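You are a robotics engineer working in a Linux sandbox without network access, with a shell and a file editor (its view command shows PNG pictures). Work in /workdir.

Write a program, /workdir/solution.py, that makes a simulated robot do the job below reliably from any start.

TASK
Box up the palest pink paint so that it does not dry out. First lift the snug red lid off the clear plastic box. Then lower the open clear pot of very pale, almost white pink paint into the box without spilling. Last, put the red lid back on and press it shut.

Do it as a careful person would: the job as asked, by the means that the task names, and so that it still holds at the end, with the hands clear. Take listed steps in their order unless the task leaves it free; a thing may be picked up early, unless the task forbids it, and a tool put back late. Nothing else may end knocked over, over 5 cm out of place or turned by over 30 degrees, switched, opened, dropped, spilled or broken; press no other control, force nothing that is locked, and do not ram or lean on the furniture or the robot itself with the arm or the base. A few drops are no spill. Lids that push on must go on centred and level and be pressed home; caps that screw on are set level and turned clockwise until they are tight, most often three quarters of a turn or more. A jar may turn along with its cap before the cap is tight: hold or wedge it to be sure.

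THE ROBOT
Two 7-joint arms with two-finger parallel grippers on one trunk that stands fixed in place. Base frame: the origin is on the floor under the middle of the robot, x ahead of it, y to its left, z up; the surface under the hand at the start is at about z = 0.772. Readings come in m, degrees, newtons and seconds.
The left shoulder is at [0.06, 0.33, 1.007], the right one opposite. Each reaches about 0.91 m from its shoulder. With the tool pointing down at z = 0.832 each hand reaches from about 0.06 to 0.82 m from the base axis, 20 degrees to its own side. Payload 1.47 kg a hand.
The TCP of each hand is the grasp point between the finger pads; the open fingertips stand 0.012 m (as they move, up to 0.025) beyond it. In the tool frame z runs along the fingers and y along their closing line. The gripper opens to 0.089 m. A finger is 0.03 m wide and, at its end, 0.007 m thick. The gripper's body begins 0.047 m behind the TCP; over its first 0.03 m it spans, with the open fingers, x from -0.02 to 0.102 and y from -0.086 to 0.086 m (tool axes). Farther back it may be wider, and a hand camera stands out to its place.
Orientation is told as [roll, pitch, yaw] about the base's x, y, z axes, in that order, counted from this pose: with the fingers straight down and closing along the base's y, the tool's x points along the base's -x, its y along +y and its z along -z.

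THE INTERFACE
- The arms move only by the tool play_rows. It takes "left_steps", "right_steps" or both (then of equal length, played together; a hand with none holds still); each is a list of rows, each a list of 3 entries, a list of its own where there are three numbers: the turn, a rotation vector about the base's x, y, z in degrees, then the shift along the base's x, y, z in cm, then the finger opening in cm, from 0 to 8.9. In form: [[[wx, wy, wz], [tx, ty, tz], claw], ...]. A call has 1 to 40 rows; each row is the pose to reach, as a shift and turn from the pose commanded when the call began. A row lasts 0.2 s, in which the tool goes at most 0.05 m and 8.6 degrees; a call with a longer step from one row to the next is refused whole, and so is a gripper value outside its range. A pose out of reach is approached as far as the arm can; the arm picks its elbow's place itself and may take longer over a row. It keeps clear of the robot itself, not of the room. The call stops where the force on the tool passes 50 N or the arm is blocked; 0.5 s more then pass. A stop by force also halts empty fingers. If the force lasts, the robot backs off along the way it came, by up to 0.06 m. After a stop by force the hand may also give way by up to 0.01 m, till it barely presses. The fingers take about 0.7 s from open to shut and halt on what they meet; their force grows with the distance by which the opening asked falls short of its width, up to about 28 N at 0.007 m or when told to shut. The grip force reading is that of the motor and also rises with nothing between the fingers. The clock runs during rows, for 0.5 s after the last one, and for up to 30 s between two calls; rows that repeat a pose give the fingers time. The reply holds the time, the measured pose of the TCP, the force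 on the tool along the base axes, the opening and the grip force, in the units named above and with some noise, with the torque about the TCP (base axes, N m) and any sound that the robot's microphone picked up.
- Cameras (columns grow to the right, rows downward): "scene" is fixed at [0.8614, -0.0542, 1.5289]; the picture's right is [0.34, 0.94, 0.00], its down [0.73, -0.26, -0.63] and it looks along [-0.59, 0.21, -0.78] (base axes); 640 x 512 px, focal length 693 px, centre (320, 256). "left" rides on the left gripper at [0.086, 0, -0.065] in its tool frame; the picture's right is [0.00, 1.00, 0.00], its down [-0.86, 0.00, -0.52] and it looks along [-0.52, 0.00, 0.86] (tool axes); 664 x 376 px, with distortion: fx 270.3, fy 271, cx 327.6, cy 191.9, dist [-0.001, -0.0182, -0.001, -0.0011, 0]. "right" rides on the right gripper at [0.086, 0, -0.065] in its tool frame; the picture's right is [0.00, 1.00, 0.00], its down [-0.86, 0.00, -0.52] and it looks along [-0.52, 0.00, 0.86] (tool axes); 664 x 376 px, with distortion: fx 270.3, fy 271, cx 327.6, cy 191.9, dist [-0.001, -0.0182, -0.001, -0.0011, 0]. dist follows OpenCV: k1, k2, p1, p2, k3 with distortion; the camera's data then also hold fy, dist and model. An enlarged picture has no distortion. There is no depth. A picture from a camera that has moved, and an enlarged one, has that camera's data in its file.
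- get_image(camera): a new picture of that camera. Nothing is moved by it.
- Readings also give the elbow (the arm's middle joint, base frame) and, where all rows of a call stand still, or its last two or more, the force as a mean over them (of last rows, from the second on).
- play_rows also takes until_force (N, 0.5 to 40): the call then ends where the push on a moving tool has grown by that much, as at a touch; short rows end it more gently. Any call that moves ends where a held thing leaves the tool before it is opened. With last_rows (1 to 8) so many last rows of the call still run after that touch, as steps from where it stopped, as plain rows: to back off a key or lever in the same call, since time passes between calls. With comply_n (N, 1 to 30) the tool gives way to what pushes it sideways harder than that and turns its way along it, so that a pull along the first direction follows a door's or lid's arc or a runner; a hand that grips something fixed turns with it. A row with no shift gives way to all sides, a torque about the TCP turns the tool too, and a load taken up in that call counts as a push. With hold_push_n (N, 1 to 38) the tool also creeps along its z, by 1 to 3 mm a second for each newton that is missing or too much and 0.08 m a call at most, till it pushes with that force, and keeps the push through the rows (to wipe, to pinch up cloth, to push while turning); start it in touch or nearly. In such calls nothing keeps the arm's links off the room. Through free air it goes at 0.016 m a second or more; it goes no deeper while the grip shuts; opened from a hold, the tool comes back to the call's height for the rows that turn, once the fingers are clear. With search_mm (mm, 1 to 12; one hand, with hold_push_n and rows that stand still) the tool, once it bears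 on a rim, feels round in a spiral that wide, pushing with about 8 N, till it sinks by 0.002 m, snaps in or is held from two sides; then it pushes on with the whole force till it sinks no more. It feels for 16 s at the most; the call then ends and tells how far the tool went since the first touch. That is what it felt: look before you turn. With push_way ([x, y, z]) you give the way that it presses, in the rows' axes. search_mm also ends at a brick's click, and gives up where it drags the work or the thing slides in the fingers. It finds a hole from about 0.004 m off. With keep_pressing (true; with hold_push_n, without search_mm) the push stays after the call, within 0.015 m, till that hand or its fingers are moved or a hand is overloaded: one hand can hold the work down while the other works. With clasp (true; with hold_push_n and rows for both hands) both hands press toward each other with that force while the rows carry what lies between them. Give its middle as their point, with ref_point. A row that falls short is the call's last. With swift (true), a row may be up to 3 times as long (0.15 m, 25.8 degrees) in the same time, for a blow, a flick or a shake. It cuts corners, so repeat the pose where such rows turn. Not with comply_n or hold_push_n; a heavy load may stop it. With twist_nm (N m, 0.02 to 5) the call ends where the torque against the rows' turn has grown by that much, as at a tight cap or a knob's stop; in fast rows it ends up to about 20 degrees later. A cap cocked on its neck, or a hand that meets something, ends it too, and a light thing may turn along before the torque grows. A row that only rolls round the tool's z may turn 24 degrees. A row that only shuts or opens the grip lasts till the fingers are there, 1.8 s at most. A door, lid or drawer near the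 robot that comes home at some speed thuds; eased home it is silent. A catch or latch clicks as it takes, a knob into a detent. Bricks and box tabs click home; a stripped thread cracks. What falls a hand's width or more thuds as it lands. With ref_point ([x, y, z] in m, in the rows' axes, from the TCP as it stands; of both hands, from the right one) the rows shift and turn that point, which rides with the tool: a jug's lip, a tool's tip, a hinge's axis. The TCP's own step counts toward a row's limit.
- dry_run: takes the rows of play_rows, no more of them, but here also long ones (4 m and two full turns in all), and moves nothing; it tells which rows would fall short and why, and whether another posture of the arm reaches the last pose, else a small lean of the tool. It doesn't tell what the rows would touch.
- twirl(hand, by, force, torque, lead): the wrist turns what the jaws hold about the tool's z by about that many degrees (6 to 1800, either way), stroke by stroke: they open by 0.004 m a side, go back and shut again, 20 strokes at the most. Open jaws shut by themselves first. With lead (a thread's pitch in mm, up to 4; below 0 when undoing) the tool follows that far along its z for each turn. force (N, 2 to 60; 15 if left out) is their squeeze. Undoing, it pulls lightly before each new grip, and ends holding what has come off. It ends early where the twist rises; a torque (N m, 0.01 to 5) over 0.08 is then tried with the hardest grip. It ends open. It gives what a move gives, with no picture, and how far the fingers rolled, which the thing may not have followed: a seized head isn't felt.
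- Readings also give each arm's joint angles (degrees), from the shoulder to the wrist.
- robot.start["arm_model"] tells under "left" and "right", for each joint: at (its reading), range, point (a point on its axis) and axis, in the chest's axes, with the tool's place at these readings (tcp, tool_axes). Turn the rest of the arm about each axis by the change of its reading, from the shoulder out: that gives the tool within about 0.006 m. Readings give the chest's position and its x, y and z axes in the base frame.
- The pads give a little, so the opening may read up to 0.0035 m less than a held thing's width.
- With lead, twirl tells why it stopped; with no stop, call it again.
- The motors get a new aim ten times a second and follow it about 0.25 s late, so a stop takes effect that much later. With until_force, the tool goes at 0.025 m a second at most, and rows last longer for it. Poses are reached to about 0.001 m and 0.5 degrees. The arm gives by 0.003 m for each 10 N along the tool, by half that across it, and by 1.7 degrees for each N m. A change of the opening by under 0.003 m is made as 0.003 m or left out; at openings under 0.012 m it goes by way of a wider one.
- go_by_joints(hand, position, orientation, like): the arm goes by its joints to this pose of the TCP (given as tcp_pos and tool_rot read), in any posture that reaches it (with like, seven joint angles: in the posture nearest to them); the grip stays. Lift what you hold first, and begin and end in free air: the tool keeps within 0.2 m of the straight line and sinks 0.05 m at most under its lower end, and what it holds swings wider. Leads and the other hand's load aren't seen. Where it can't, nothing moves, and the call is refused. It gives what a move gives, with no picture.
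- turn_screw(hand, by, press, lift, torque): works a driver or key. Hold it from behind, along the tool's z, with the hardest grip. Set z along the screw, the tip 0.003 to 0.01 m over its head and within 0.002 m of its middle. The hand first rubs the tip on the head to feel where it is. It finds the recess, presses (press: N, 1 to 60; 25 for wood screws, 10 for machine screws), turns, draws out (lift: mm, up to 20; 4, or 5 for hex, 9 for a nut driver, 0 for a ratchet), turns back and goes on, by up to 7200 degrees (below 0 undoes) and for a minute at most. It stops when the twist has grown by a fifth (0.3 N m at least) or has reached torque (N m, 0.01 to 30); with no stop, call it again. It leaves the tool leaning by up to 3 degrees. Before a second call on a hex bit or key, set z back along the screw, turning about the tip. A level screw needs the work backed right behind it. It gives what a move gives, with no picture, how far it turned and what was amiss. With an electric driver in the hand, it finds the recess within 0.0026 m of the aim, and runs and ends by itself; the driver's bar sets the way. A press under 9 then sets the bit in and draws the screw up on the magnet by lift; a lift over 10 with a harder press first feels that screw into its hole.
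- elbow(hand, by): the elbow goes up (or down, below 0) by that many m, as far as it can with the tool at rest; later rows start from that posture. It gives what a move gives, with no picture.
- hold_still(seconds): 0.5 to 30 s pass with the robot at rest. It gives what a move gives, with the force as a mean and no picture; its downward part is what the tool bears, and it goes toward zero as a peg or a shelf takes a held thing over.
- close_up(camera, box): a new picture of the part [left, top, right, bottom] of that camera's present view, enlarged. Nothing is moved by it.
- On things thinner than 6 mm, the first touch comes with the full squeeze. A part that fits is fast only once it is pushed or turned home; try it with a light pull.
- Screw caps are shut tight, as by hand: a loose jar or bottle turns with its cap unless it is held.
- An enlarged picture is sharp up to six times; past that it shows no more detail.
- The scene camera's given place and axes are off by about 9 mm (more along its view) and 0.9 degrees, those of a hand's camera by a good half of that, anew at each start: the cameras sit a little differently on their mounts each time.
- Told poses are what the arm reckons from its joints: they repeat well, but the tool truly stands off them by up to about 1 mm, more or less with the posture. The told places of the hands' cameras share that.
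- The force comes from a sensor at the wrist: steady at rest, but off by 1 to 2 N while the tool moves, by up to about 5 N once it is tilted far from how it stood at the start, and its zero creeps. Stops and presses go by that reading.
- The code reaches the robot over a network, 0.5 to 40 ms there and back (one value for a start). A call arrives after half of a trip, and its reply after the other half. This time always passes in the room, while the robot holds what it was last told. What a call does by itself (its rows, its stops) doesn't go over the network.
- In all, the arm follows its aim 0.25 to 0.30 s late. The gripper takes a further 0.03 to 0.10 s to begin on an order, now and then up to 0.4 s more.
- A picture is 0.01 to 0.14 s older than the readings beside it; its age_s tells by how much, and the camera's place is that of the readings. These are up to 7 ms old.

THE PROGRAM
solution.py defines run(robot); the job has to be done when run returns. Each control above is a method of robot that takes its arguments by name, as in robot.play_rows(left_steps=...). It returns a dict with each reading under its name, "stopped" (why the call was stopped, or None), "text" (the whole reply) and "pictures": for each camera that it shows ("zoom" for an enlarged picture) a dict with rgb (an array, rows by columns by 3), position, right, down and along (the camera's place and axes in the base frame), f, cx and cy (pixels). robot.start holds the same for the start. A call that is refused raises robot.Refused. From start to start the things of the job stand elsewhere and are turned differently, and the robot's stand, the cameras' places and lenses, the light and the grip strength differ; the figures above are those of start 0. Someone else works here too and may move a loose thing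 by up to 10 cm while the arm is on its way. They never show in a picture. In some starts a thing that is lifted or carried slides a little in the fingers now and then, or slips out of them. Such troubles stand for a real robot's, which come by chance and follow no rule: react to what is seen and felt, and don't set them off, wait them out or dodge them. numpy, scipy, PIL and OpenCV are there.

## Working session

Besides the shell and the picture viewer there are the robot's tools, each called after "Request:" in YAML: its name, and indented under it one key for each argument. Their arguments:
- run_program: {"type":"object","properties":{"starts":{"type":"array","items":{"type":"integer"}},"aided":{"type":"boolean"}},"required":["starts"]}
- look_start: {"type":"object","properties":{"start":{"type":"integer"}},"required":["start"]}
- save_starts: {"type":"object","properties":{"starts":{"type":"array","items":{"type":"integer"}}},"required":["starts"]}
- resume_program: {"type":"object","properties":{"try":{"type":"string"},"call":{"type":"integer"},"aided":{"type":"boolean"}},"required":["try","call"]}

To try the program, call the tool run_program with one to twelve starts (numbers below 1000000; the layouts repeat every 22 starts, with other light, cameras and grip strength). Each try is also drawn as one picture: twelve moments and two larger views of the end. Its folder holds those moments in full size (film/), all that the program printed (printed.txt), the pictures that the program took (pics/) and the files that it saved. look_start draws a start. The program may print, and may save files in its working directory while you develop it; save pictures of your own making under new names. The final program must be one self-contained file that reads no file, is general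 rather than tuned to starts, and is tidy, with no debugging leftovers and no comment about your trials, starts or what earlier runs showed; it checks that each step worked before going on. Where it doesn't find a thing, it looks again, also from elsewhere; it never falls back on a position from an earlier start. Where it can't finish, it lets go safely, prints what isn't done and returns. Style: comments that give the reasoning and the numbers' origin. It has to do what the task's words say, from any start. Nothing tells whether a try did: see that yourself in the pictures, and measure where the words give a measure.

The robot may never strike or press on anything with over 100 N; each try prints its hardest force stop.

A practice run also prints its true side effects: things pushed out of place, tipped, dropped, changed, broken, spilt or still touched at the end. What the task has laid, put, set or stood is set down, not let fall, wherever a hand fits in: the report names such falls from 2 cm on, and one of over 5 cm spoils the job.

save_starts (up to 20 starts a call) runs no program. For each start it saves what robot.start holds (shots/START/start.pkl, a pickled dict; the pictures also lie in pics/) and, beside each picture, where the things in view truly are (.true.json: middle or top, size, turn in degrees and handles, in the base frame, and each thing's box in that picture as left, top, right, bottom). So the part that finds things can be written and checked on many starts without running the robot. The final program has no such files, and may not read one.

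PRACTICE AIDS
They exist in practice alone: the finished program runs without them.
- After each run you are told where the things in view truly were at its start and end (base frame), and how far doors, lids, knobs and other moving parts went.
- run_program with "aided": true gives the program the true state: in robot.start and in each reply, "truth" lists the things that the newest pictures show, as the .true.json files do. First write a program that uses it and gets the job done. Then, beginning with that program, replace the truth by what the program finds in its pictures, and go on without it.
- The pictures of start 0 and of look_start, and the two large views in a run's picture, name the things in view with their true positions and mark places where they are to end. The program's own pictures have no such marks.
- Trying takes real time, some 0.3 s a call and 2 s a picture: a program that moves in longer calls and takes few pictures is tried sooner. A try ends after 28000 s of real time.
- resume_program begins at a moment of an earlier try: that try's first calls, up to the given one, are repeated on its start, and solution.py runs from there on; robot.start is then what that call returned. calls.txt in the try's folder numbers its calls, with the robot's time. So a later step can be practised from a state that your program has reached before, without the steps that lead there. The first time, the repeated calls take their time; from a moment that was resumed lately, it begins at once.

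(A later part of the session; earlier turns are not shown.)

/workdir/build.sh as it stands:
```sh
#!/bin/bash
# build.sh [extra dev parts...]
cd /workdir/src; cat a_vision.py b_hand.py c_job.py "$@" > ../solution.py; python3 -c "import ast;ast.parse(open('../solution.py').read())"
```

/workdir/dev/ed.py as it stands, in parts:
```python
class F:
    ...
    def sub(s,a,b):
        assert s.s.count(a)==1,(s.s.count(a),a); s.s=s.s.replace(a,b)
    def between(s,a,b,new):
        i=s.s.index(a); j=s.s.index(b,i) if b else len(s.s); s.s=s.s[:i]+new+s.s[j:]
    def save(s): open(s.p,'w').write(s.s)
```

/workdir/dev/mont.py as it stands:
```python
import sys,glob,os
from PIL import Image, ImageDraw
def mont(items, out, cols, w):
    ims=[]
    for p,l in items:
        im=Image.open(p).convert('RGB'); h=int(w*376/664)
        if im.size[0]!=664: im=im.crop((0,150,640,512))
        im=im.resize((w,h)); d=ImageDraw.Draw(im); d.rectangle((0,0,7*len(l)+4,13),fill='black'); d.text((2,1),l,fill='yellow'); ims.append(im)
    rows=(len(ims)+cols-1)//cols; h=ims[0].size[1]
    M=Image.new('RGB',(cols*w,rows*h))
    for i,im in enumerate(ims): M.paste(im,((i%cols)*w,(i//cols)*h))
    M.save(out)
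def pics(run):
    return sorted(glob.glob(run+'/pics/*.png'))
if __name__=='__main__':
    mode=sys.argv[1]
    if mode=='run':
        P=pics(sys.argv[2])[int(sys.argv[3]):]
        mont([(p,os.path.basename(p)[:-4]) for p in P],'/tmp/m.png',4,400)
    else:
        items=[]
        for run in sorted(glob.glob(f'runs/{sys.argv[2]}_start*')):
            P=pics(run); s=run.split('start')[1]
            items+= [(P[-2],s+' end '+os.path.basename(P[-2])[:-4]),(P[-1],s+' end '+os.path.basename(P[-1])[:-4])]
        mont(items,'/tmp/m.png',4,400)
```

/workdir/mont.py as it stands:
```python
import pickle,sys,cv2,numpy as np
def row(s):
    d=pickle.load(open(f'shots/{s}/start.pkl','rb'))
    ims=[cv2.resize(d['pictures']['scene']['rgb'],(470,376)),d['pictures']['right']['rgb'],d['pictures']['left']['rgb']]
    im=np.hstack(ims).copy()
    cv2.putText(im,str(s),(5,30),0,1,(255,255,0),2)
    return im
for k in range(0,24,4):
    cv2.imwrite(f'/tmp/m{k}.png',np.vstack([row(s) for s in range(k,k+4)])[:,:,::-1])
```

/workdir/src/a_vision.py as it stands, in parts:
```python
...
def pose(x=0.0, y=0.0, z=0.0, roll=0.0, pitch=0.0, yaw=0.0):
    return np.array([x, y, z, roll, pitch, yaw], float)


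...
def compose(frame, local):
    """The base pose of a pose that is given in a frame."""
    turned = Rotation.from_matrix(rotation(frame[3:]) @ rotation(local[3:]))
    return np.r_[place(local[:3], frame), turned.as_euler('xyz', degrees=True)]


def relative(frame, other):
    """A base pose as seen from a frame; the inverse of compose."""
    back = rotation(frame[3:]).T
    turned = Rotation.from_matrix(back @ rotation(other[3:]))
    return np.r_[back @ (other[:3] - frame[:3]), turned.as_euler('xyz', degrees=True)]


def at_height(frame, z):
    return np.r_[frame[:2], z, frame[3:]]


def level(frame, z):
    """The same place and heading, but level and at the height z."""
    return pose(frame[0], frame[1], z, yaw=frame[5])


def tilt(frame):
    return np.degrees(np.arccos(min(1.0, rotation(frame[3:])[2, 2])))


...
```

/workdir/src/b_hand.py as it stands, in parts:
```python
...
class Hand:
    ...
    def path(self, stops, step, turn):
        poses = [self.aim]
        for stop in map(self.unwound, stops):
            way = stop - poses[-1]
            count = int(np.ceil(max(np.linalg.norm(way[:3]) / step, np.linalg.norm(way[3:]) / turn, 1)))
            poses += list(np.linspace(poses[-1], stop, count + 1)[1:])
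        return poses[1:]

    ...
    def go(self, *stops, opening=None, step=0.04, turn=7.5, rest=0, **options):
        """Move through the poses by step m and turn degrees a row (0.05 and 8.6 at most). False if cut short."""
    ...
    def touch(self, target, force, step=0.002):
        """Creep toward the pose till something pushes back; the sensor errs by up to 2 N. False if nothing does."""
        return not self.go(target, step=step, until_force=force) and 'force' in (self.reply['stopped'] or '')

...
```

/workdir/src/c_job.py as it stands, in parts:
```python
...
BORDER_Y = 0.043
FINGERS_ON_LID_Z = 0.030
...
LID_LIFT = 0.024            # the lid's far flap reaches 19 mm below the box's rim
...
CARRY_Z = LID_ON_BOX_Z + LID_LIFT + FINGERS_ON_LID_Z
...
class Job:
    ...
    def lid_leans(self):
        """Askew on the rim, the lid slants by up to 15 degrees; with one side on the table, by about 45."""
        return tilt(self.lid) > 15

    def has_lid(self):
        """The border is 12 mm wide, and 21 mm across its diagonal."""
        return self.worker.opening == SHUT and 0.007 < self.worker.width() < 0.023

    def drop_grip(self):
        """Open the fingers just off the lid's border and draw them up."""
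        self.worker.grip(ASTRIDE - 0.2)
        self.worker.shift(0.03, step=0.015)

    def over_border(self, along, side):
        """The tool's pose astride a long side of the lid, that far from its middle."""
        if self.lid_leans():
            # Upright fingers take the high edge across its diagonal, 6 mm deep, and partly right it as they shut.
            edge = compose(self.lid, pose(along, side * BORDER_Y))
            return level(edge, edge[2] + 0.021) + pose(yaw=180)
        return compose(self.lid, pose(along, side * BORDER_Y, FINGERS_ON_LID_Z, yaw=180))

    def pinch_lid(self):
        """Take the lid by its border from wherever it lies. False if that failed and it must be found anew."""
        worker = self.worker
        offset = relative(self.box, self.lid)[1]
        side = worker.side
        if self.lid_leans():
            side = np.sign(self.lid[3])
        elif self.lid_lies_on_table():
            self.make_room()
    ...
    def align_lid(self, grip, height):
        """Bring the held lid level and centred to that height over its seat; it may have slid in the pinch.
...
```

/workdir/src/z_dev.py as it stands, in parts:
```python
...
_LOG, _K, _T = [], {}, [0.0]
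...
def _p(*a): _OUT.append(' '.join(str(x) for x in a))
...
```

```bash
cd /workdir && cat src/a_vision.py
```

```text
"""Box up the palest pink paint: lid off, pot in, lid back on and pressed shut.

The empty box is so light that it would come up with its snug lid, so one hand (the holder)
grips its near end all the time while the other (the worker) moves the lid and the pot.
Everything is located by fitting its known outline to the edges in the hand cameras' pictures.

A pose is [x, y, z, roll, pitch, yaw] in the base frame, in metres and degrees.
"""
from collections import namedtuple

import cv2
import numpy as np
from scipy.ndimage import gaussian_filter1d, map_coordinates
from scipy.spatial.transform import Rotation


# ------------------------------------------------------------------------------------ geometry

def pose(x=0.0, y=0.0, z=0.0, roll=0.0, pitch=0.0, yaw=0.0):
    return np.array([x, y, z, roll, pitch, yaw], float)


def rotation(angles):
    return Rotation.from_euler('xyz', angles, degrees=True).as_matrix()


def place(points, frame):
    """Base coordinates of points that are given in a frame."""
    return points @ rotation(frame[3:]).T + frame[:3]


def compose(frame, local):
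    """The base pose of a pose that is given in a frame."""
    turned = Rotation.from_matrix(rotation(frame[3:]) @ rotation(local[3:]))
    return np.r_[place(local[:3], frame), turned.as_euler('xyz', degrees=True)]


def relative(frame, other):
    """A base pose as seen from a frame; the inverse of compose."""
    back = rotation(frame[3:]).T
    turned = Rotation.from_matrix(back @ rotation(other[3:]))
    return np.r_[back @ (other[:3] - frame[:3]), turned.as_euler('xyz', degrees=True)]


def at_height(frame, z):
    return np.r_[frame[:2], z, frame[3:]]


def level(frame, z):
    """The same place and heading, but level and at the height z."""
    return pose(frame[0], frame[1], z, yaw=frame[5])


def tilt(frame):
    return np.degrees(np.arccos(min(1.0, rotation(frame[3:])[2, 2])))


def apart(a, b):
    return np.hypot(a[0] - b[0], a[1] - b[1])


def ring(half_x, half_y, radius, z):
    """Points round a rectangle with rounded corners (a circle if the radius fills it)."""
    arc = np.radians(np.linspace(0, 90, 9))
    corners = []
    for quarter, (sx, sy) in enumerate(((1, 1), (-1, 1), (-1, -1), (1, -1))):
        angle = arc + quarter * np.pi / 2
        corners.append(np.c_[sx * (half_x - radius) + radius * np.cos(angle),
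                             sy * (half_y - radius) + radius * np.sin(angle), np.full(len(arc), z)])
    return np.vstack(corners)


# -------------------------------------------------------------------------------------- things

# A shape is the convex hull of its points. In the named shade it is lighter than what lies round it.
Shape = namedtuple('Shape', 'points shade')

TABLE_Z = 0.772                     # as stated for the robot; the other sizes are measured on the things
LID_ON_BOX_Z = TABLE_Z + 0.0595     # middle of the shut lid; the box's pose is told by this point too
LID_ON_TABLE_Z = TABLE_Z + 0.013
PAINT_Z = TABLE_Z + 0.046           # surface of the paint in the standing pot
PAINT_RADIUS = 0.0315

# The lid is 170 x 98 x 17 mm, with 29 mm corners and a top edge rounded by 4.6 x 3 mm.
LID = Shape(np.vstack([ring(0.085, 0.049, 0.0293, -0.0085)] +
                      [ring(0.085 - inset, 0.049 - inset, 0.0293 - inset, 0.0055 + rise)
                       for inset, rise in ((0, 0), (0.00035, 0.00115), (0.00135, 0.0021),
                                           (0.00285, 0.0028), (0.0046, 0.003))]), 'red')
# The bead round the open box's mouth, as it shows against the darker table.
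RIM = Shape(np.vstack([ring(0.0816, 0.0451, 0.0264, z) for z in (-0.0016, 0.0002)]), 'white')


# -------------------------------------------------------------------------------------- seeing

class Camera:
    """How a camera truly sits against its told place: a pose in its own axes."""

    def __init__(self):
        self.error = pose()


class View:
    """One picture and the place that it was taken from."""

    def __init__(self, picture, camera):
        self.camera = camera
        self.position = np.array(picture['position'])
        self.axes = np.column_stack([picture['right'], picture['down'], picture['along']])
        self.focal = np.array([picture['f'], picture.get('fy', picture['f'])])
        self.centre = np.array([picture['cx'], picture['cy']]) - 0.5    # pixel 0 has its middle at 0.5
        self.distortion = picture.get('dist', [0.0] * 5)
        self.rgb = picture['rgb'].astype(np.float32)
        self.shades = {'red': self.rgb[..., 0] - self.rgb[..., 1:].mean(2), 'white': self.rgb.min(2)}

    def rays(self, points, error=None):
        """Where points lie in an ideal picture of focal length 1."""
        error = self.camera.error if error is None else error
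        seen = ((points - self.position) @ self.axes - error[:3]) @ rotation(error[3:])
        return seen[..., :2] / np.maximum(seen[..., 2:], 0.005)

    def project(self, points, error=None):
        k1, k2, p1, p2, k3 = self.distortion
        x, y = np.moveaxis(self.rays(points, error), -1, 0)
        r2 = np.minimum(x * x + y * y, 2.5)     # beyond the picture's corners the lens formula folds back
        gain = 1 + r2 * (k1 + r2 * (k2 + r2 * k3))
        return self.centre + self.focal * np.stack([x * gain + 2 * p1 * x * y + p2 * (r2 + 2 * x * x),
                                                    y * gain + 2 * p2 * x * y + p1 * (r2 + 2 * y * y)], -1)

    def shows(self, pixels, margin=4):
        return np.all((pixels > margin) & (pixels < np.array(self.rgb.shape[1::-1]) - 1 - margin), -1)

    def from_above(self, z):
        """The picture redrawn on the cells of GRID at the height z; NaN where it shows nothing."""
        pixels = self.project(np.dstack([GRID, np.full(GRID.shape[:2], z)]))
        flat = cv2.remap(self.rgb, pixels.astype(np.float32), None, cv2.INTER_LINEAR)
        flat[~self.shows(pixels, 1)] = np.nan
        return flat

    def edges(self, shape, frame, reach):
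        """Look across the expected outline, reach pixels each way, for the steepest fall in shade.

        Gives the outline's points that have such an edge, the edges' pixels, their normals, and
        how many points of the outline lie in the picture.
        """
        hull = cv2.convexHull(self.rays(place(shape.points, frame)).astype(np.float32), returnPoints=False)
        corners = shape.points[np.r_[hull[:, 0], hull[0, 0]]]
        sides = np.diff(corners, axis=0)
        run = np.r_[0, np.cumsum(np.linalg.norm(sides, axis=1))]
        along = (np.arange(160) + 0.5) / 160 * run[-1]
        side = np.searchsorted(run, along) - 1
        points = corners[side] + sides[side] * ((along - run[side]) / np.diff(run)[side])[:, None]
        pixels = self.project(place(points, frame))
        tangents = self.project(place(points + 0.01 * sides[side], frame)) - pixels
        tangents /= np.linalg.norm(tangents, axis=1, keepdims=True) + 1e-12
        usable = self.shows(pixels)
        if shape is LID:    # a flap, 66 mm wide, hangs from each end and hides the lower edge there
            usable &= (points[:, 2] > 0.003) | (abs(points[:, 1]) > 0.033)
        points, pixels, tangents = points[usable], pixels[usable], tangents[usable]
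        normals = tangents[:, ::-1] * [1, -1]

        steps = np.arange(-reach - 3, reach + 3.1, 0.5)     # 3 px more for the smoothing to work on
        probes = pixels[:, None] + normals[:, None] * steps[:, None]
        profile = np.mean([map_coordinates(self.shades[shape.shade], (probes + k * tangents[:, None]).T[::-1],
                                           order=1, mode='nearest').T for k in (-1.5, 0, 1.5)], 0)
        if shape is LID and reach > 4:      # a glint on the border has red beyond it, so such dips are filled
            profile = np.maximum.accumulate(profile[:, ::-1], 1)[:, ::-1]
        fall = -2 * gaussian_filter1d(profile, 2, axis=1, order=1, mode='nearest')     # grey levels a pixel
        best = np.argmax(fall[:, 6:-6], 1) + 6
        before, peak, after = (fall[np.arange(len(best)), best + k] for k in (-1, 0, 1))
        vertex = 0.5 * (before - after) / np.minimum(before - 2 * peak + after, -1e-6)
        found = pixels + normals * (steps[best] + 0.5 * vertex)[:, None]
        sharp = (peak > 4) & (peak >= before) & (peak >= after) & self.shows(found)   # grain stays under 4
        return points[sharp], found[sharp], normals[sharp], len(points)


# The part of the table that the arms can reach, in cells of about one pixel of the scene camera.
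CELL = 0.002
GRID = np.stack(np.meshgrid(np.arange(0.2, 0.95, CELL), np.arange(-0.5, 0.5, CELL), indexing='ij'), -1)

# support: for each view, the share of the outline in the picture that has an edge within a pixel. The true
# pose has 0.9 or more, less what the fingers hide; a wrong one can match two sides at best, about 0.6.
# doubt: the standard error of each entry of the pose.
Fit = namedtuple('Fit', 'pose support doubt')

STANDING = pose(0.02, 0.02, 0.001, 0.1, 0.1, 10)    # how far a guess may be off for a thing on the table
LOOSE = pose(0.02, 0.02, 0.02, 15, 15, 15)          # and for one that may hang or lie askew
FIXED = pose()
MOUNT = pose(0.005, 0.005, 0.01, 0.6, 0.6, 0.6)     # the stated error of a hand camera's place


def fit(shape, views, guess, spread, reach=16, camera=None):
    """Move the shape from its guessed pose till its outline lies on the edges in all views.

    With a camera, the error of that camera's mount is solved for as well, and stored in it.
    """
    start = np.r_[guess, camera.error if camera else FIXED]
    scale = np.r_[spread, MOUNT if camera else FIXED]
    free = np.diag(scale)[scale > 0]
    shift = np.zeros(len(free))     # from the start, in units of the spread

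    def misses(values):
        return [((view.project(place(points, values[:6]), values[6:] if view.camera is camera else None)
                  - found) * normals).sum(1) for view, (points, found, normals, _) in zip(views, matches)]

    for pixels in [r for r in (48, 32, 16, 16, 8, 4, 2, 2) if r <= reach]:
        matches = [view.edges(shape, (start + shift @ free)[:6], pixels) for view in views]
        for _ in range(3):      # Gauss-Newton with Cauchy weights, so that fingers and glints count little
            values = start + shift @ free
            miss = np.concatenate(misses(values))
            slopes = np.array([(np.concatenate(misses(values + 1e-4 * way)) - miss) / 1e-4 for way in free])
            weights = 1 / (1 + (miss / (pixels / 4)) ** 2)
            information = (slopes * weights) @ slopes.T + np.eye(len(free))
            shift -= np.linalg.solve(information, slopes @ (weights * miss) + shift)
        if camera:
            camera.error = (start + shift @ free)[6:]
    values = start + shift @ free
    support = [np.sum(abs(miss) < 1) / max(match[3], 40) for miss, match in zip(misses(values), matches)]
    return Fit(values[:6], np.array(support), (np.sqrt(np.diag(np.linalg.inv(information))) @ free)[:6])


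def red_patch(view, z):
    """Pose of the largest red patch, taken to lie at the height z; None if it is too small for the lid."""
    red, green, blue = np.moveaxis(np.nan_to_num(view.from_above(z)), -1, 0)
    excess = red - (green + blue) / 2
    # The lid's red exceeds its green and blue, which are alike, by about half; its mirror image
    # in the steel table and the pink pictures stay under a third. Where red is clipped, less of it shows.
    mask = (excess > np.where(red > 250, 0.2, 0.33) * red) & (excess > 30) & (abs(green - blue) < 0.35 * excess)
    contours, _ = cv2.findContours(mask.astype(np.uint8), cv2.RETR_EXTERNAL, cv2.CHAIN_APPROX_NONE)
    patch = max(contours, key=cv2.contourArea, default=None)
    if patch is None or cv2.contourArea(patch) * CELL ** 2 < 0.003:     # a fifth of the lid's top
        return None
    corners = GRID[0, 0] + CELL * cv2.boxPoints(cv2.minAreaRect(patch))[:, ::-1]
    dx, dy = max(corners[1] - corners[0], corners[2] - corners[1], key=np.linalg.norm)
    return pose(*corners.mean(0), z, yaw=(np.degrees(np.arctan2(dy, dx)) + 90) % 180 - 90)


# Heights and rolls at which the lid can come to rest: on the box, on the table, or leaning on the box.
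ON_BOX = ((LID_ON_BOX_Z, 0),)
ANYHOW = ON_BOX + ((LID_ON_TABLE_Z, 0), (TABLE_Z + 0.04, 45), (TABLE_Z + 0.04, -45))


def find_lid(view, lies=ANYHOW):
    """The best fit of the lid to the red patch in the view, or None if there is no such patch."""
    patches = [(red_patch(view, z), roll) for z, roll in lies]
    fits = [fit(LID, [view], patch + pose(roll=roll), LOOSE, reach=32) for patch, roll in patches if patch is not None]
    return max(fits, key=lambda found: found.support[0], default=None)


ROUND = np.array([(np.cos(angle), np.sin(angle)) for angle in np.radians(np.arange(0, 360, 10))])


def paint_marks(view):
    """For each cell of GRID, how much it looks like the middle of a disc of very pale paint; NaN if out of sight.

    The mark is the step in log brightness from the paint to the table beyond the pot's lip that three
    quarters of the way round reach. Paint makes a step of 0.3 or more, and nothing counts for more.
    """
    flat = view.from_above(PAINT_Z)
    light = np.log(flat.min(2) + 10)
    inside, outside = (np.array([np.roll(light, cells, (0, 1)) for cells in np.rint(ROUND * radius / CELL).astype(int)])
                       for radius in (PAINT_RADIUS - 0.004, PAINT_RADIUS + 0.0095))
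    step = np.minimum(np.sort(inside - outside, 0)[len(ROUND) // 4] / 0.3, 1)
    # Least over greatest colour channel: over 0.85 for almost white paint, under 0.7 for lilac and light blue.
    colour = cv2.blur(np.nan_to_num(flat), (15, 15))
    paleness = colour.min(2) / (colour.max(2) + 1)
    return np.where(np.isnan(outside).any(0), np.nan, step * np.clip((paleness - 0.7) / 0.15, 0, 1))


def paint_edges(view, middles, z):
    """For circles round each middle, the share of the way round along which it gets darker within 3 mm.

    The first circle is the paint's edge. Three wider ones follow: a bright picture shows the pot's lip white too.
    """
    light = []
    for radius in PAINT_RADIUS + 0.0015 * np.arange(-1, 5):
        circles = np.dstack([middles[:, None] + ROUND * radius, np.full((len(middles), len(ROUND)), z)])
        light.append(np.log(10 + map_coordinates(view.shades['white'], view.project(circles).T[::-1], order=1)))
    return np.tanh(np.subtract(light[:-2], light[2:]) / 0.12).mean(1)


def find_paint(views, near, within, z=PAINT_Z, witnesses=1):
    """Pose of the palest paint's surface in an upright pot within that distance of a place, or None.

    Glare and labels can be white and round too, but they shift from view to view.
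    So the views vote, and a place that few of them show counts for less.
    """
    marks = np.array([paint_marks(view) for view in views])
    votes = cv2.blur(np.nansum(marks, 0) / (np.isfinite(marks).sum(0) + 1), (5, 5))
    votes[np.linalg.norm(GRID - near[:2], axis=2) > within] = -1
    cell = np.unravel_index(np.argmax(votes), votes.shape)
    if votes[cell] < 0.12:
        return None
    middles = GRID[cell] + np.mgrid[-0.008:0.0081:0.0005, -0.008:0.0081:0.0005].reshape(2, -1).T
    edges = [paint_edges(view, middles, z) for view, mark in zip(views, marks) if mark[cell] > 0.1]
    # Paint has a crisp edge nearly all round; a patch of glare fades out.
    sights = [middles[np.argmax(edge[0])] for edge in edges if edge.max() > 0.62]
    return pose(*np.median(sights, 0), z) if len(sights) >= witnesses else None
```

```bash
cd /workdir && ls runs | tail -40; cat dev/sum.py dev/ends.py dev/ed.py; sed -n 80,135p runs/047_start2217/calls.txt | cut -c1-200
```

```text
039_start1120
040_start1120
041_start1120
042_start1108
043_start1120
044_start1
044_start14
044_start16
044_start20
044_start4
044_start8
045_start16
045_start23
045_start26
045_start30
045_start36
045_start42
046_start2200
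046_start2201
046_start2202
046_start2203
046_start2204
046_start2205
046_start2206
046_start2207
046_start2208
046_start2209
046_start2210
046_start2211
047_start2212
047_start2213
047_start2214
047_start2215
047_start2216
047_start2217
047_start2218
047_start2219
047_start2220
047_start2221
048_start2217
import sys,glob,re
for r in sorted(glob.glob('/workdir/runs/%s_start*'%sys.argv[1]),key=lambda s:int(s.split('start')[-1])):
    T=open(r+'/trace.txt').read().split('\n'); ev=[]
    for k,l in enumerate(T):
        w=l.split()
        if 'held thing' in l:
            nx=[x for x in T[k+1:k+6] if 'TRUE' in x]; ev.append('LOST@%s %s'%(w[2],nx[0].split('TRUE')[1] if nx else ''))
        if 'SHORT' in l or 'REFUSED' in l or 'blo' in l and 'STOP' in l: ev.append('!!'+l[:60])
        if 'snap' in l and 'HEARD' in l: ev.append('snap '+re.search(r'F \[(.*?)\]',l).group(1).split(',')[-1]+' '+w[2])
        if 'paint' in l and 'None' in l: ev.append('nopaint@'+w[1])
        if 'INJECT' in l: ev.append(l.strip())
        if ' make_room ' in l: ev.append('slide')
        if ' fetch_lid ' in l and 'FETCH' not in ev: ev.append('FETCH')
    n=lambda s:sum(s in l for l in T)
    print(r.split('/')[-1],open(r+'/printed.txt').read()[:5],'pop',n('HEARD pop'),'pinch',sum(1 for l in T if ' pinch_lid ' in l and 'STOP' in l),'align',n('fit align'),'seat',n('fit lid_lies'),'press',n('fit press'),'locate',n('find_lid locate'),ev)
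import sys,re; sys.path.insert(0,'dev')
from mont import *
items=[]
for run in sorted(glob.glob(f'runs/{sys.argv[1]}_start*')):
    s=run.split('start')[1]
    calls=[l.split()[3] for l in open(run+'/calls.txt')]
    code=''.join('I' if c=='get_image' else 'D' if c=='dry_run' else 'J' if c=='go_by_joints' else '.' for c in calls)
    # the holder's look at the rim right after the pot has been set in
    m=list(re.finditer(r'D\.I\.I\.{7,11}I\.I',code))
    P=pics(run)[3:]
    if m:
        k=code[:m[-1].end()].count('I')-2
        items.append((P[k],f'{s} '+os.path.basename(P[k])[:-4]))
    else: items.append((P[0],f'{s} ?'))
    items.append((P[-1],f'{s} end '+os.path.basename(P[-1])[:-4]))
mont(items,'/tmp/m.png',4,400)
class F:
    def __init__(s,p): s.p='/workdir/src/'+p; s.s=open(s.p).read()
    def sub(s,a,b):
        assert s.s.count(a)==1,(s.s.count(a),a); s.s=s.s.replace(a,b)
    def between(s,a,b,new):
        i=s.s.index(a); j=s.s.index(b,i) if b else len(s.s); s.s=s.s[:i]+new+s.s[j:]
    def save(s): open(s.p,'w').write(s.s)
80 119.2 s play_rows
81 121.0 s play_rows
82 121.0 s get_image
83 121.1 s get_image
84 122.2 s play_rows
85 122.2 s get_image
86 122.3 s get_image
87 123.5 s play_rows
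88 124.8 s play_rows
89 126.0 s play_rows
90 126.0 s get_image
91 126.0 s get_image
92 128.1 s play_rows
93 128.2 s get_image
94 130.1 s play_rows
95 130.1 s get_image
96 130.6 s dry_run
97 131.9 s play_rows
98 131.9 s get_image
99 133.0 s play_rows
100 135.4 s play_rows
101 136.6 s play_rows
102 137.6 s play_rows
103 138.5 s play_rows
104 139.5 s play_rows
105 140.7 s play_rows
106 141.8 s play_rows
107 143.0 s play_rows
108 144.5 s play_rows
109 144.5 s get_image
110 145.0 s dry_run
111 146.3 s play_rows
112 146.3 s get_image
113 147.5 s play_rows
114 149.8 s play_rows
115 151.2 s play_rows
116 152.2 s play_rows
117 153.1 s play_rows
118 154.3 s play_rows
119 155.5 s play_rows
120 156.6 s play_rows
121 157.8 s play_rows
122 159.2 s play_rows
123 159.2 s get_image
124 159.9 s dry_run
125 161.1 s play_rows
126 161.1 s get_image
127 162.8 s play_rows
128 165.1 s play_rows
129 167.1 s play_rows
130 168.0 s play_rows
131 169.0 s play_rows
132 170.0 s play_rows
133 171.1 s play_rows
134 172.5 s play_rows
135 173.7 s play_rows
```

```bash
cd /workdir && cat runs/048_start2217/printed.txt | cut -c1-220; ls runs/048_start2217 runs/048_start2217/pics; grep -h "INJECT" runs/0[2-4]*/trace.txt | tail -60 | cut -c1-120
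```

```text
[529.2 -78.2 886.7 11.1 1.4 180.0] [('odds box', [0.53, -0.049, 0.802], 0.0, 0), ('lid', [0.529, -0.041, 0.84], 0.0, 11)]
        TRUE odd [0.53, -0.049, 0.802] yaw 0.0 tilt 0
        TRUE pot [0.542, -0.05, 0.803] yaw -121.0 tilt 0
        TRUE lid [0.529, -0.041, 0.84] yaw 0.0 tilt 11
  1 135.4 - l [529.2 -78.5 874.1 11.1 1.5 179.9] F [0.3, -0.5, 0.7] w 0.0248 STOP stopped in row 9 (left hand): the force on th   
        TRUE lid [0.529, -0.042, 0.841] yaw 0.0 tilt 0
  4 136.7 - l [529.2 -78.5 874.0 11.1 1.5 179.9] F [0.3, -0.5, -0.1] w 0.02    
  5 137.7 - l [529.2 -78.4 874.1 11.1 1.5 179.9] F [0.2, -0.5, 0.0] w 0.0168    
        TRUE lid [0.529, -0.042, 0.841] yaw 0.0 tilt 2
  6 138.6 - l [529.2 -78.5 874.1 11.1 1.5 179.9] F [0.4, -0.5, 0.0] w 0.014    
  7 139.6 - l [529.2 -78.4 874.2 11.1 1.5 179.9] F [0.4, -0.4, -0.2] w 0.01    
  8 140.8 - l [529.2 -78.5 874.1 11.1 1.5 179.9] F [0.2, -0.4, 0.1] w 0.0    
        TRUE lid [0.529, -0.045, 0.841] yaw 0.0 tilt 0
t 140.8
runs/048_start2217:
calls.txt
film
film.png
log.pkl
pics
printed.txt
solution.py
states.pkl
trace.txt

runs/048_start2217/pics:
122_left.json
122_left.png
123_right.json
123_right.png
129_left.json
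129_left.png
130_right.json
130_right.png
   INJECT A off 0.030 [0.483, -0.033, 0.836] 17
   INJECT B off 0.096 [0.484, -0.153, 0.785] 3
   INJECT B off 0.099 [0.482, -0.108, 0.785] 3
   INJECT box [34.7 -29.2 0.0 0.0 0.0 -10.2]
   INJECT pot [-35.0 60.3 0.0 0.0 0.0 0.0]
   INJECT lid [61.6 -1.3 0.0 0.0 0.0 16.2]
   INJECT box [0.0 -50.9 0.0 0.0 0.0 13.7]
   INJECT pot [2.6 -46.6 0.0 0.0 0.0 0.0]
   INJECT lid [27.7 -31.2 0.0 0.0 0.0 5.9]
   INJECT box [24.7 -67.7 0.0 0.0 0.0 -2.8]
   INJECT pot [-86.7 -6.0 0.0 0.0 0.0 0.0]
   INJECT lid [0.9 -51.1 0.0 0.0 0.0 3.2]
   INJECT box [51.4 -5.1 0.0 0.0 0.0 -18.7]
   INJECT pot [-50.7 -40.4 0.0 0.0 0.0 0.0]
   INJECT lid [84.2 -0.4 0.0 0.0 0.0 15.7]
   INJECT pot [-80.5 -39.5 0.0 0.0 0.0 0.0]
   INJECT lid [43.0 -9.2 0.0 0.0 0.0 8.4]
   INJECT box [59.9 -77.4 0.0 0.0 0.0 -6.4]
   INJECT pot [-75.9 -24.3 0.0 0.0 0.0 0.0]
   INJECT lid [-27.1 -43.7 0.0 0.0 0.0 -17.9]
   INJECT pot [3.0 -45.7 0.0 0.0 0.0 0.0]
   INJECT lid [13.7 -71.8 0.0 0.0 0.0 -24.4]
   INJECT box [26.1 -34.2 0.0 0.0 0.0 -7.1]
   INJECT pot [-78.7 -54.5 0.0 0.0 0.0 0.0]
   INJECT lid [-25.8 57.2 0.0 0.0 0.0 -11.3]
   INJECT box [8.9 -43.2 0.0 0.0 0.0 14.2]
   INJECT pot [6.9 62.2 0.0 0.0 0.0 0.0]
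   INJECT lid [33.0 34.3 0.0 0.0 0.0 -14.0]
   INJECT pot [48.0 -74.8 0.0 0.0 0.0 0.0]
   INJECT lid [30.2 37.3 0.0 0.0 0.0 -21.7]
   INJECT box [56.7 -62.9 0.0 0.0 0.0 -17.1]
   INJECT pot [-48.5 3.6 0.0 0.0 0.0 0.0]
   INJECT lid [21.0 -64.7 0.0 0.0 0.0 23.5]
   INJECT pot [-20.2 -50.6 0.0 0.0 0.0 0.0]
   INJECT lid [83.3 31.3 0.0 0.0 0.0 22.8]
   INJECT pot [34.9 71.0 0.0 0.0 0.0 0.0]
   INJECT lid [83.4 -14.1 0.0 0.0 0.0 -2.2]
   INJECT box [59.9 -77.4 0.0 0.0 0.0 -6.4]
   INJECT lid [30.4 -73.7 0.0 0.0 0.0 -15.5]
   INJECT pot [36.5 -54.9 0.0 0.0 0.0 0.0]
   INJECT lid [58.7 -51.6 0.0 0.0 0.0 20.9]
   INJECT box [2.5 70.0 0.0 0.0 0.0 16.2]
   INJECT pot [6.5 98.5 0.0 0.0 0.0 0.0]
   INJECT lid [0.0 0.0 0.0 0.0 0.0 0.0]
   INJECT box [40.0 -19.6 0.0 0.0 0.0 -2.0]
   INJECT pot [-47.8 -34.6 0.0 0.0 0.0 0.0]
   INJECT lid [7.2 -78.7 0.0 0.0 0.0 -13.9]
   INJECT lid [59.8 -70.5 0.0 0.0 0.0 -5.3]
   INJECT slide 0.028 tilt -9
   INJECT slide 0.032 tilt 9
   INJECT slide 0.027 tilt 0
   INJECT slide 0.031 tilt -9
   INJECT slide 0.024 tilt 0
   INJECT slide 0.023 tilt 9
   INJECT bias 0 -0.0025 left
   INJECT bias 0 0.0018 right
   INJECT bias 0 0.0018 left
   INJECT bias 0 -0.0025 left
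   INJECT bias 0.0025 0 right
   INJECT bias 0.0025 0 right
```

```bash
cd /workdir && cp -r src dev/src_v2 && python3 - <<'E'
import sys; sys.path.insert(0,'dev')
from ed import F
f=F('c_job.py')
f.between("        if self.lid_leans():\n            # Upright fingers take the high edge", "    def pinch_lid", '''        edge = compose(self.lid, pose(along, side * BORDER_Y))
        if self.lid_leans():
            # Upright fingers take the high edge across its diagonal, 6 mm deep, and partly right it as they shut.
            return level(edge, edge[2] + 0.021) + pose(yaw=180)
        # On the rim, the lid's high side may rock down at a touch; slanting fingers would then shut above it.
        if side * edge[3] > 0:
            edge[3] = 0
        return compose(edge, pose(z=FINGERS_ON_LID_Z, yaw=180))

''')
f.sub('''        if self.lid_leans():
            self.lid = compose(worker.aim,''','''        if tilt(relative(self.lid, grip)) > 4:      # the pinch has turned the lid square to the fingers
            self.lid = compose(worker.aim,''')
f.save()
E
cat > src/x_askew.py <<'E'

# ---- staged: the lid is let go a little off its seat, so that it lies askew on the rim
_rng = [None]; _left = [3]
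_run0 = _run
def _run(robot):
    _rng[0] = np.random.default_rng(int(abs(robot.start['left_tcp_pos'][0]) * 1e4 + abs(robot.start['right_tcp_pos'][1]) * 1e6)); _run0(robot)
_lay = Job.lay_lid_on
def lay_lid_on(self):
    if _left[0] and self.has_lid():
        w = self.worker; r = _rng[0]; _left[0] -= 1
        grip = relative(self.lid, w.aim)
        w.go(at_height(w.aim, CARRY_Z), step=0.025)
        grip = self.align_lid(grip, LID_LIFT + 0.004)
        if self.has_lid():
            off = r.choice([-1, 1]) * r.uniform(0.003, 0.016)
            w.go(compose(compose(self.box, pose(0, off, 0.018)), grip), step=0.01)
            w.touch(compose(compose(self.box, pose(0, off, 0.004)), grip), 3, step=0.003)
            self.drop_grip()
            _p('   INJECT askew off %.3f' % off, _K['lid']['centre'], _K['lid']['tilt'])
            return
    _lay(self)
Job.lay_lid_on = lay_lid_on
E
./build.sh z_dev.py; diff dev/src_v2/c_job.py src/c_job.py
```

```text
223a224
>         edge = compose(self.lid, pose(along, side * BORDER_Y))
226d226
<             edge = compose(self.lid, pose(along, side * BORDER_Y))
228c228,231
<         return compose(self.lid, pose(along, side * BORDER_Y, FINGERS_ON_LID_Z, yaw=180))
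---
>         # On the rim, the lid's high side may rock down at a touch; slanting fingers would then shut above it.
>         if side * edge[3] > 0:
>             edge[3] = 0
>         return compose(edge, pose(z=FINGERS_ON_LID_Z, yaw=180))
262c265
<         if self.lid_leans():
---
>         if tilt(relative(self.lid, grip)) > 4:      # the pinch has turned the lid square to the fingers
```

Request:
run_program:
  starts: [2217]
  aided: true

```text
start 2217: the program ran to its end; ended at 173 s after 135 calls; force stops 0; side effects: none; picture: runs/049_start2217/film.png
truly, at the start (base frame, m): odds box middle [0.53, -0.05, 0.802], turned 0.0 degrees; pot of pale pink paint middle [0.651, 0.071, 0.799], turned -121.0 degrees; lid middle [0.53, -0.05, 0.831], turned 0.0 degrees
truly, at the end (base frame, m): odds box middle [0.53, -0.05, 0.802], turned 0.0 degrees; lid middle [0.53, -0.05, 0.831], turned 0.0 degrees; finished canvas middle [0.57, 0.38, 0.756], turned -99.0 degrees; pot of cobalt paint middle [0.731, 0.386, 0.775], turned -131.0 degrees; pot of violet paint middle [0.777, -0.095, 0.799], turned -143.0 degrees; pot of violet paint middle [0.771, 0.069, 0.799], turned -139.0 degrees; sheet of paper middle [0.55, 0.64, 0.748], its own corners [[0.471, 0.741, 0.748], [0.482, 0.531, 0.749], [0.629, 0.539, 0.748], [0.618, 0.749, 0.748]], 100% lying open; pot of cobalt paint middle [0.813, 0.387, 0.775], turned -109.0 degrees; cup of sky blue paint middle [0.799, 0.483, 0.775], turned -126.0 degrees; pot of cobalt paint middle [0.817, 0.302, 0.775], turned -141.0 degrees; pot of violet paint middle [0.831, 0.012, 0.855], turned -121.0 degrees; pot lid middle [0.831, 0.011, 0.822], turned -125.0 degrees; pot of violet paint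 middle [0.831, 0.011, 0.799], turned -125.0 degrees
Done: the pot is in the box and the lid is shut.
t 172.9
```

```bash
cd /workdir && python3 dev/sum.py 049; awk '/align_lid/{f=1} f' runs/049_start2217/trace.txt | cut -c1-190
```

```text
049_start2217 Done: pop 1 pinch 3 align 5 seat 2 press 1 locate 5 ['LOST@align_lid  lid [0.53, -0.039, 0.837] yaw 0.0 tilt 11', 'snap  27.1 press_lid']
 81 124.0 align_lid l [531.3 -6.5 889.2 0.5 -0.3 -179.8] F [-0.2, -0.2, -0.3] w 0.0116    
        TRUE lid [0.53, -0.049, 0.854] yaw 0.0 tilt 4
      fit align_lid 23 LID [531.2 -50.1 853.4 4.1 -0.1 0.6] vs guess [0.0 0.1 -5.0 4.5 -0.2 0.5] [0.71 0.53] 
 84 125.1 align_lid l [531.4 -3.8 889.8 5.0 -0.8 179.5] F [0.1, -0.5, -0.4] w 0.0116    
        TRUE lid [0.529, -0.049, 0.859] yaw 0.0 tilt 1
        TRUE lid [0.529, -0.045, 0.855] yaw 0.0 tilt 8
        TRUE lid [0.528, -0.04, 0.844] yaw 0.0 tilt 16
      fit align_lid 25 LID [531.4 -48.9 854.1 -6.0 1.0 -1.8] vs guess [0.2 1.3 -4.3 -5.6 0.9 -2.0] [0.27 0.34] 
 87 126.0 align_lid l [530.8 -4.5 892.4 3.8 -0.7 -179.9] F [0.3, 0.1, 0.0] w 0.0 STOP stopped in row 1 (left hand): the held thing    
        TRUE lid [0.53, -0.039, 0.837] yaw 0.0 tilt 11
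 88 127.2 drop_grip l [530.8 -4.6 892.4 3.8 -0.7 -179.9] F [0.2, -0.2, 0.0] w 0.022    
 89 128.3 drop_grip l [530.3 -4.1 921.8 3.8 -0.7 -179.9] F [0.0, -0.1, 0.0] w 0.022    
      fit lid_lies_in_seat 27 LID [531.0 -39.3 836.2 -10.4 0.2 0.7] vs guess [-0.1 11.0 3.8 -10.0 0.1 0.5] [0.86 0.9 ] 
 92 130.3 locate_lid l [505.3 -189.7 979.5 -0.2 15.0 -179.9] F [0.4, -0.2, 0.3] w 0.022    
      find_lid locate_lid 28 ('[530.2 -38.4 836.0 -10.9 1.1 0.9]', 1.0, '[0.2 0.2 0.4 0.2 0.4 0.3]')
 94 132.5 locate_lid l [504.6 -37.8 1004.5 -0.1 14.9 -180.0] F [0.5, 0.0, 0.4] w 0.022    
      find_lid locate_lid 29 ('[530.3 -38.7 836.4 -9.0 1.6 0.8]', 0.91, '[0.3 0.1 0.5 1.0 0.7 0.1]')
 97 135.2 pinch_lid l [531.2 -81.3 923.9 0.2 -1.5 -179.3] F [0.1, 0.1, 0.2] w 0.0248    
      fit lid_still_there 30 LID [530.8 -38.9 836.0 -10.5 0.9 0.6] vs guess [0.5 -0.2 -0.4 -1.5 -0.6 -0.3] [0.91] 
 99 137.1 pinch_lid l [531.9 -80.8 883.3 0.1 -0.9 -179.4] F [0.1, 0.0, 0.1] w 0.0248    
100 139.4 pinch_lid l [531.6 -82.0 871.6 0.0 -0.9 -179.3] F [0.1, 0.2, 0.6] w 0.0248 STOP stopped in row 9 (left hand): the force on th   
        TRUE lid [0.53, -0.037, 0.84] yaw 1.0 tilt 3
101 140.5 pinch_lid l [531.8 -82.1 873.1 0.0 -0.9 -179.4] F [0.0, 0.1, 0.7] w 0.02    
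        TRUE lid [0.53, -0.038, 0.838] yaw 0.0 tilt 9
102 141.5 pinch_lid l [531.1 -81.0 872.2 0.0 -0.9 -179.3] F [0.1, 0.0, 0.6] w 0.0168    
        TRUE lid [0.53, -0.038, 0.839] yaw 0.0 tilt 4
103 142.5 pinch_lid l [531.9 -82.0 872.3 0.0 -0.9 -179.3] F [0.2, 0.2, 0.5] w 0.0132    
104 143.4 pinch_lid l [531.8 -81.9 872.3 0.0 -0.9 -179.4] F [-0.2, -0.1, 0.2] w 0.012    
105 144.4 pinch_lid l [531.9 -81.9 872.3 0.0 -0.8 -179.4] F [-0.1, 0.0, 0.2] w 0.012    
106 145.2 lay_lid_on l [531.6 -81.5 886.2 0.0 -0.9 -179.4] F [-0.1, -0.2, -0.3] w 0.012    
        TRUE lid [0.529, -0.039, 0.853] yaw 1.0 tilt 5
107 145.9 align_lid l [531.9 -92.5 889.1 0.3 -0.2 -179.8] F [0.2, 0.0, 0.0] w 0.012    
        TRUE lid [0.531, -0.05, 0.856] yaw 0.0 tilt 5
      fit align_lid 32 LID [531.7 -51.0 855.2 -5.0 -0.5 0.4] vs guess [0.5 -0.9 -3.2 -4.6 -0.7 0.3] [0.64 0.76] 
110 147.1 align_lid l [531.6 -93.4 889.7 -4.4 -0.9 179.8] F [-0.2, 0.3, 0.1] w 0.012    
        TRUE lid [0.53, -0.049, 0.86] yaw 0.0 tilt 0
      fit align_lid 34 LID [531.5 -49.1 859.3 -0.7 0.4 -0.1] vs guess [0.3 1.0 0.9 -0.4 0.3 -0.2] [0.73 0.41] 
113 148.3 align_lid l [531.8 -94.0 873.9 -4.9 -0.6 179.8] F [-0.1, 0.2, 0.0] w 0.012    
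        TRUE lid [0.531, -0.049, 0.845] yaw 0.0 tilt 0
      fit align_lid 36 LID [531.5 -49.7 843.7 -0.0 -0.1 0.1] vs guess [0.4 0.5 0.3 0.3 -0.3 -0.0] [0.57 0.72] 
116 149.8 lay_lid_on l [531.6 -94.1 870.4 -4.9 -0.6 179.8] F [0.1, 0.2, 0.4] w 0.012 STOP stopped in row 3 (left hand): the force on th   
        TRUE lid [0.53, -0.049, 0.841] yaw 0.0 tilt 0
117 151.0 drop_grip l [531.6 -94.1 870.3 -4.9 -0.6 179.8] F [-0.1, 0.4, 0.3] w 0.0224    
        TRUE lid [0.53, -0.05, 0.833] yaw 0.0 tilt 0
118 152.1 drop_grip l [531.2 -94.2 901.0 -4.6 -0.9 179.8] F [0.0, 0.1, 0.3] w 0.0224    
      fit lid_lies_in_seat 38 LID [530.8 -50.9 831.7 -0.3 0.2 0.1] vs guess [-0.4 -0.6 -0.7 0.0 0.0 0.0] [0.79 0.87] 
121 154.0 press_lid l [530.9 -49.6 885.6 0.5 -0.3 -179.8] F [0.1, 0.0, 0.2] w 0.0    
122 154.8 press_lid l [531.5 -50.1 869.8 0.5 -0.3 -179.7] F [0.0, -0.1, 0.1] w 0.0    
123 156.5 press_lid l [531.5 -50.3 861.6 0.5 -0.3 -179.8] F [0.0, 0.5, 0.7] w 0.0 STOP stopped in row 6 (left hand): the force on th   
124 157.9 press_lid l [531.8 -50.5 861.2 0.6 -0.2 -179.8] F [-2.1, 1.9, 7.9] w 0.0    
125 159.2 press_lid l [532.0 -50.5 861.1 0.7 -0.1 -179.8] F [-4.0, 3.1, 13.6] w 0.0    
126 160.6 press_lid l [532.3 -50.7 861.1 0.8 0.1 -179.8] F [-5.2, 5.4, 20.5] w 0.0    
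127 162.0 press_lid l [532.1 -50.9 859.8 0.7 0.1 -179.9] F [-8.6, 8.1, 27.1] w 0.0   HEARD snap 
128 163.7 press_lid l [530.7 -49.7 900.7 0.6 -0.3 -179.8] F [0.0, -0.1, 0.0] w 0.0    
      fit press_lid 40 LID [531.2 -50.3 830.5 -0.4 0.2 0.1] vs guess [0.1 -0.0 0.0 -0.0 0.1 -0.0] [0.8 0.8] 
131 165.2 let_go l [529.9 -49.4 999.2 0.5 -0.4 -179.8] F [0.1, 0.0, -0.3] w 0.0    
132 168.6 let_go l [500.2 359.9 1049.9 0.0 -0.1 90.2] F [-0.1, 0.0, 0.1] w 0.0    [2.0, -7.5, -5.4, 111.5, -0.9, 75.9, -93.0]
133 169.4 let_go r [469.0 -50.9 797.8 -0.4 68.0 179.5] F [0.5, 0.4, -0.3] w 0.0784    
134 170.5 release_box r [469.0 -50.9 797.9 -0.3 68.0 179.5] F [0.4, 0.0, -0.2] w 0.0888    
135 172.9 release_box r [409.1 -50.9 918.9 -0.2 68.0 179.6] F [0.0, -0.1, -0.3] w 0.0888    
```

```bash
cd /workdir && ./build.sh z_dev.py x_askew.py
```

```text
(no output)
```

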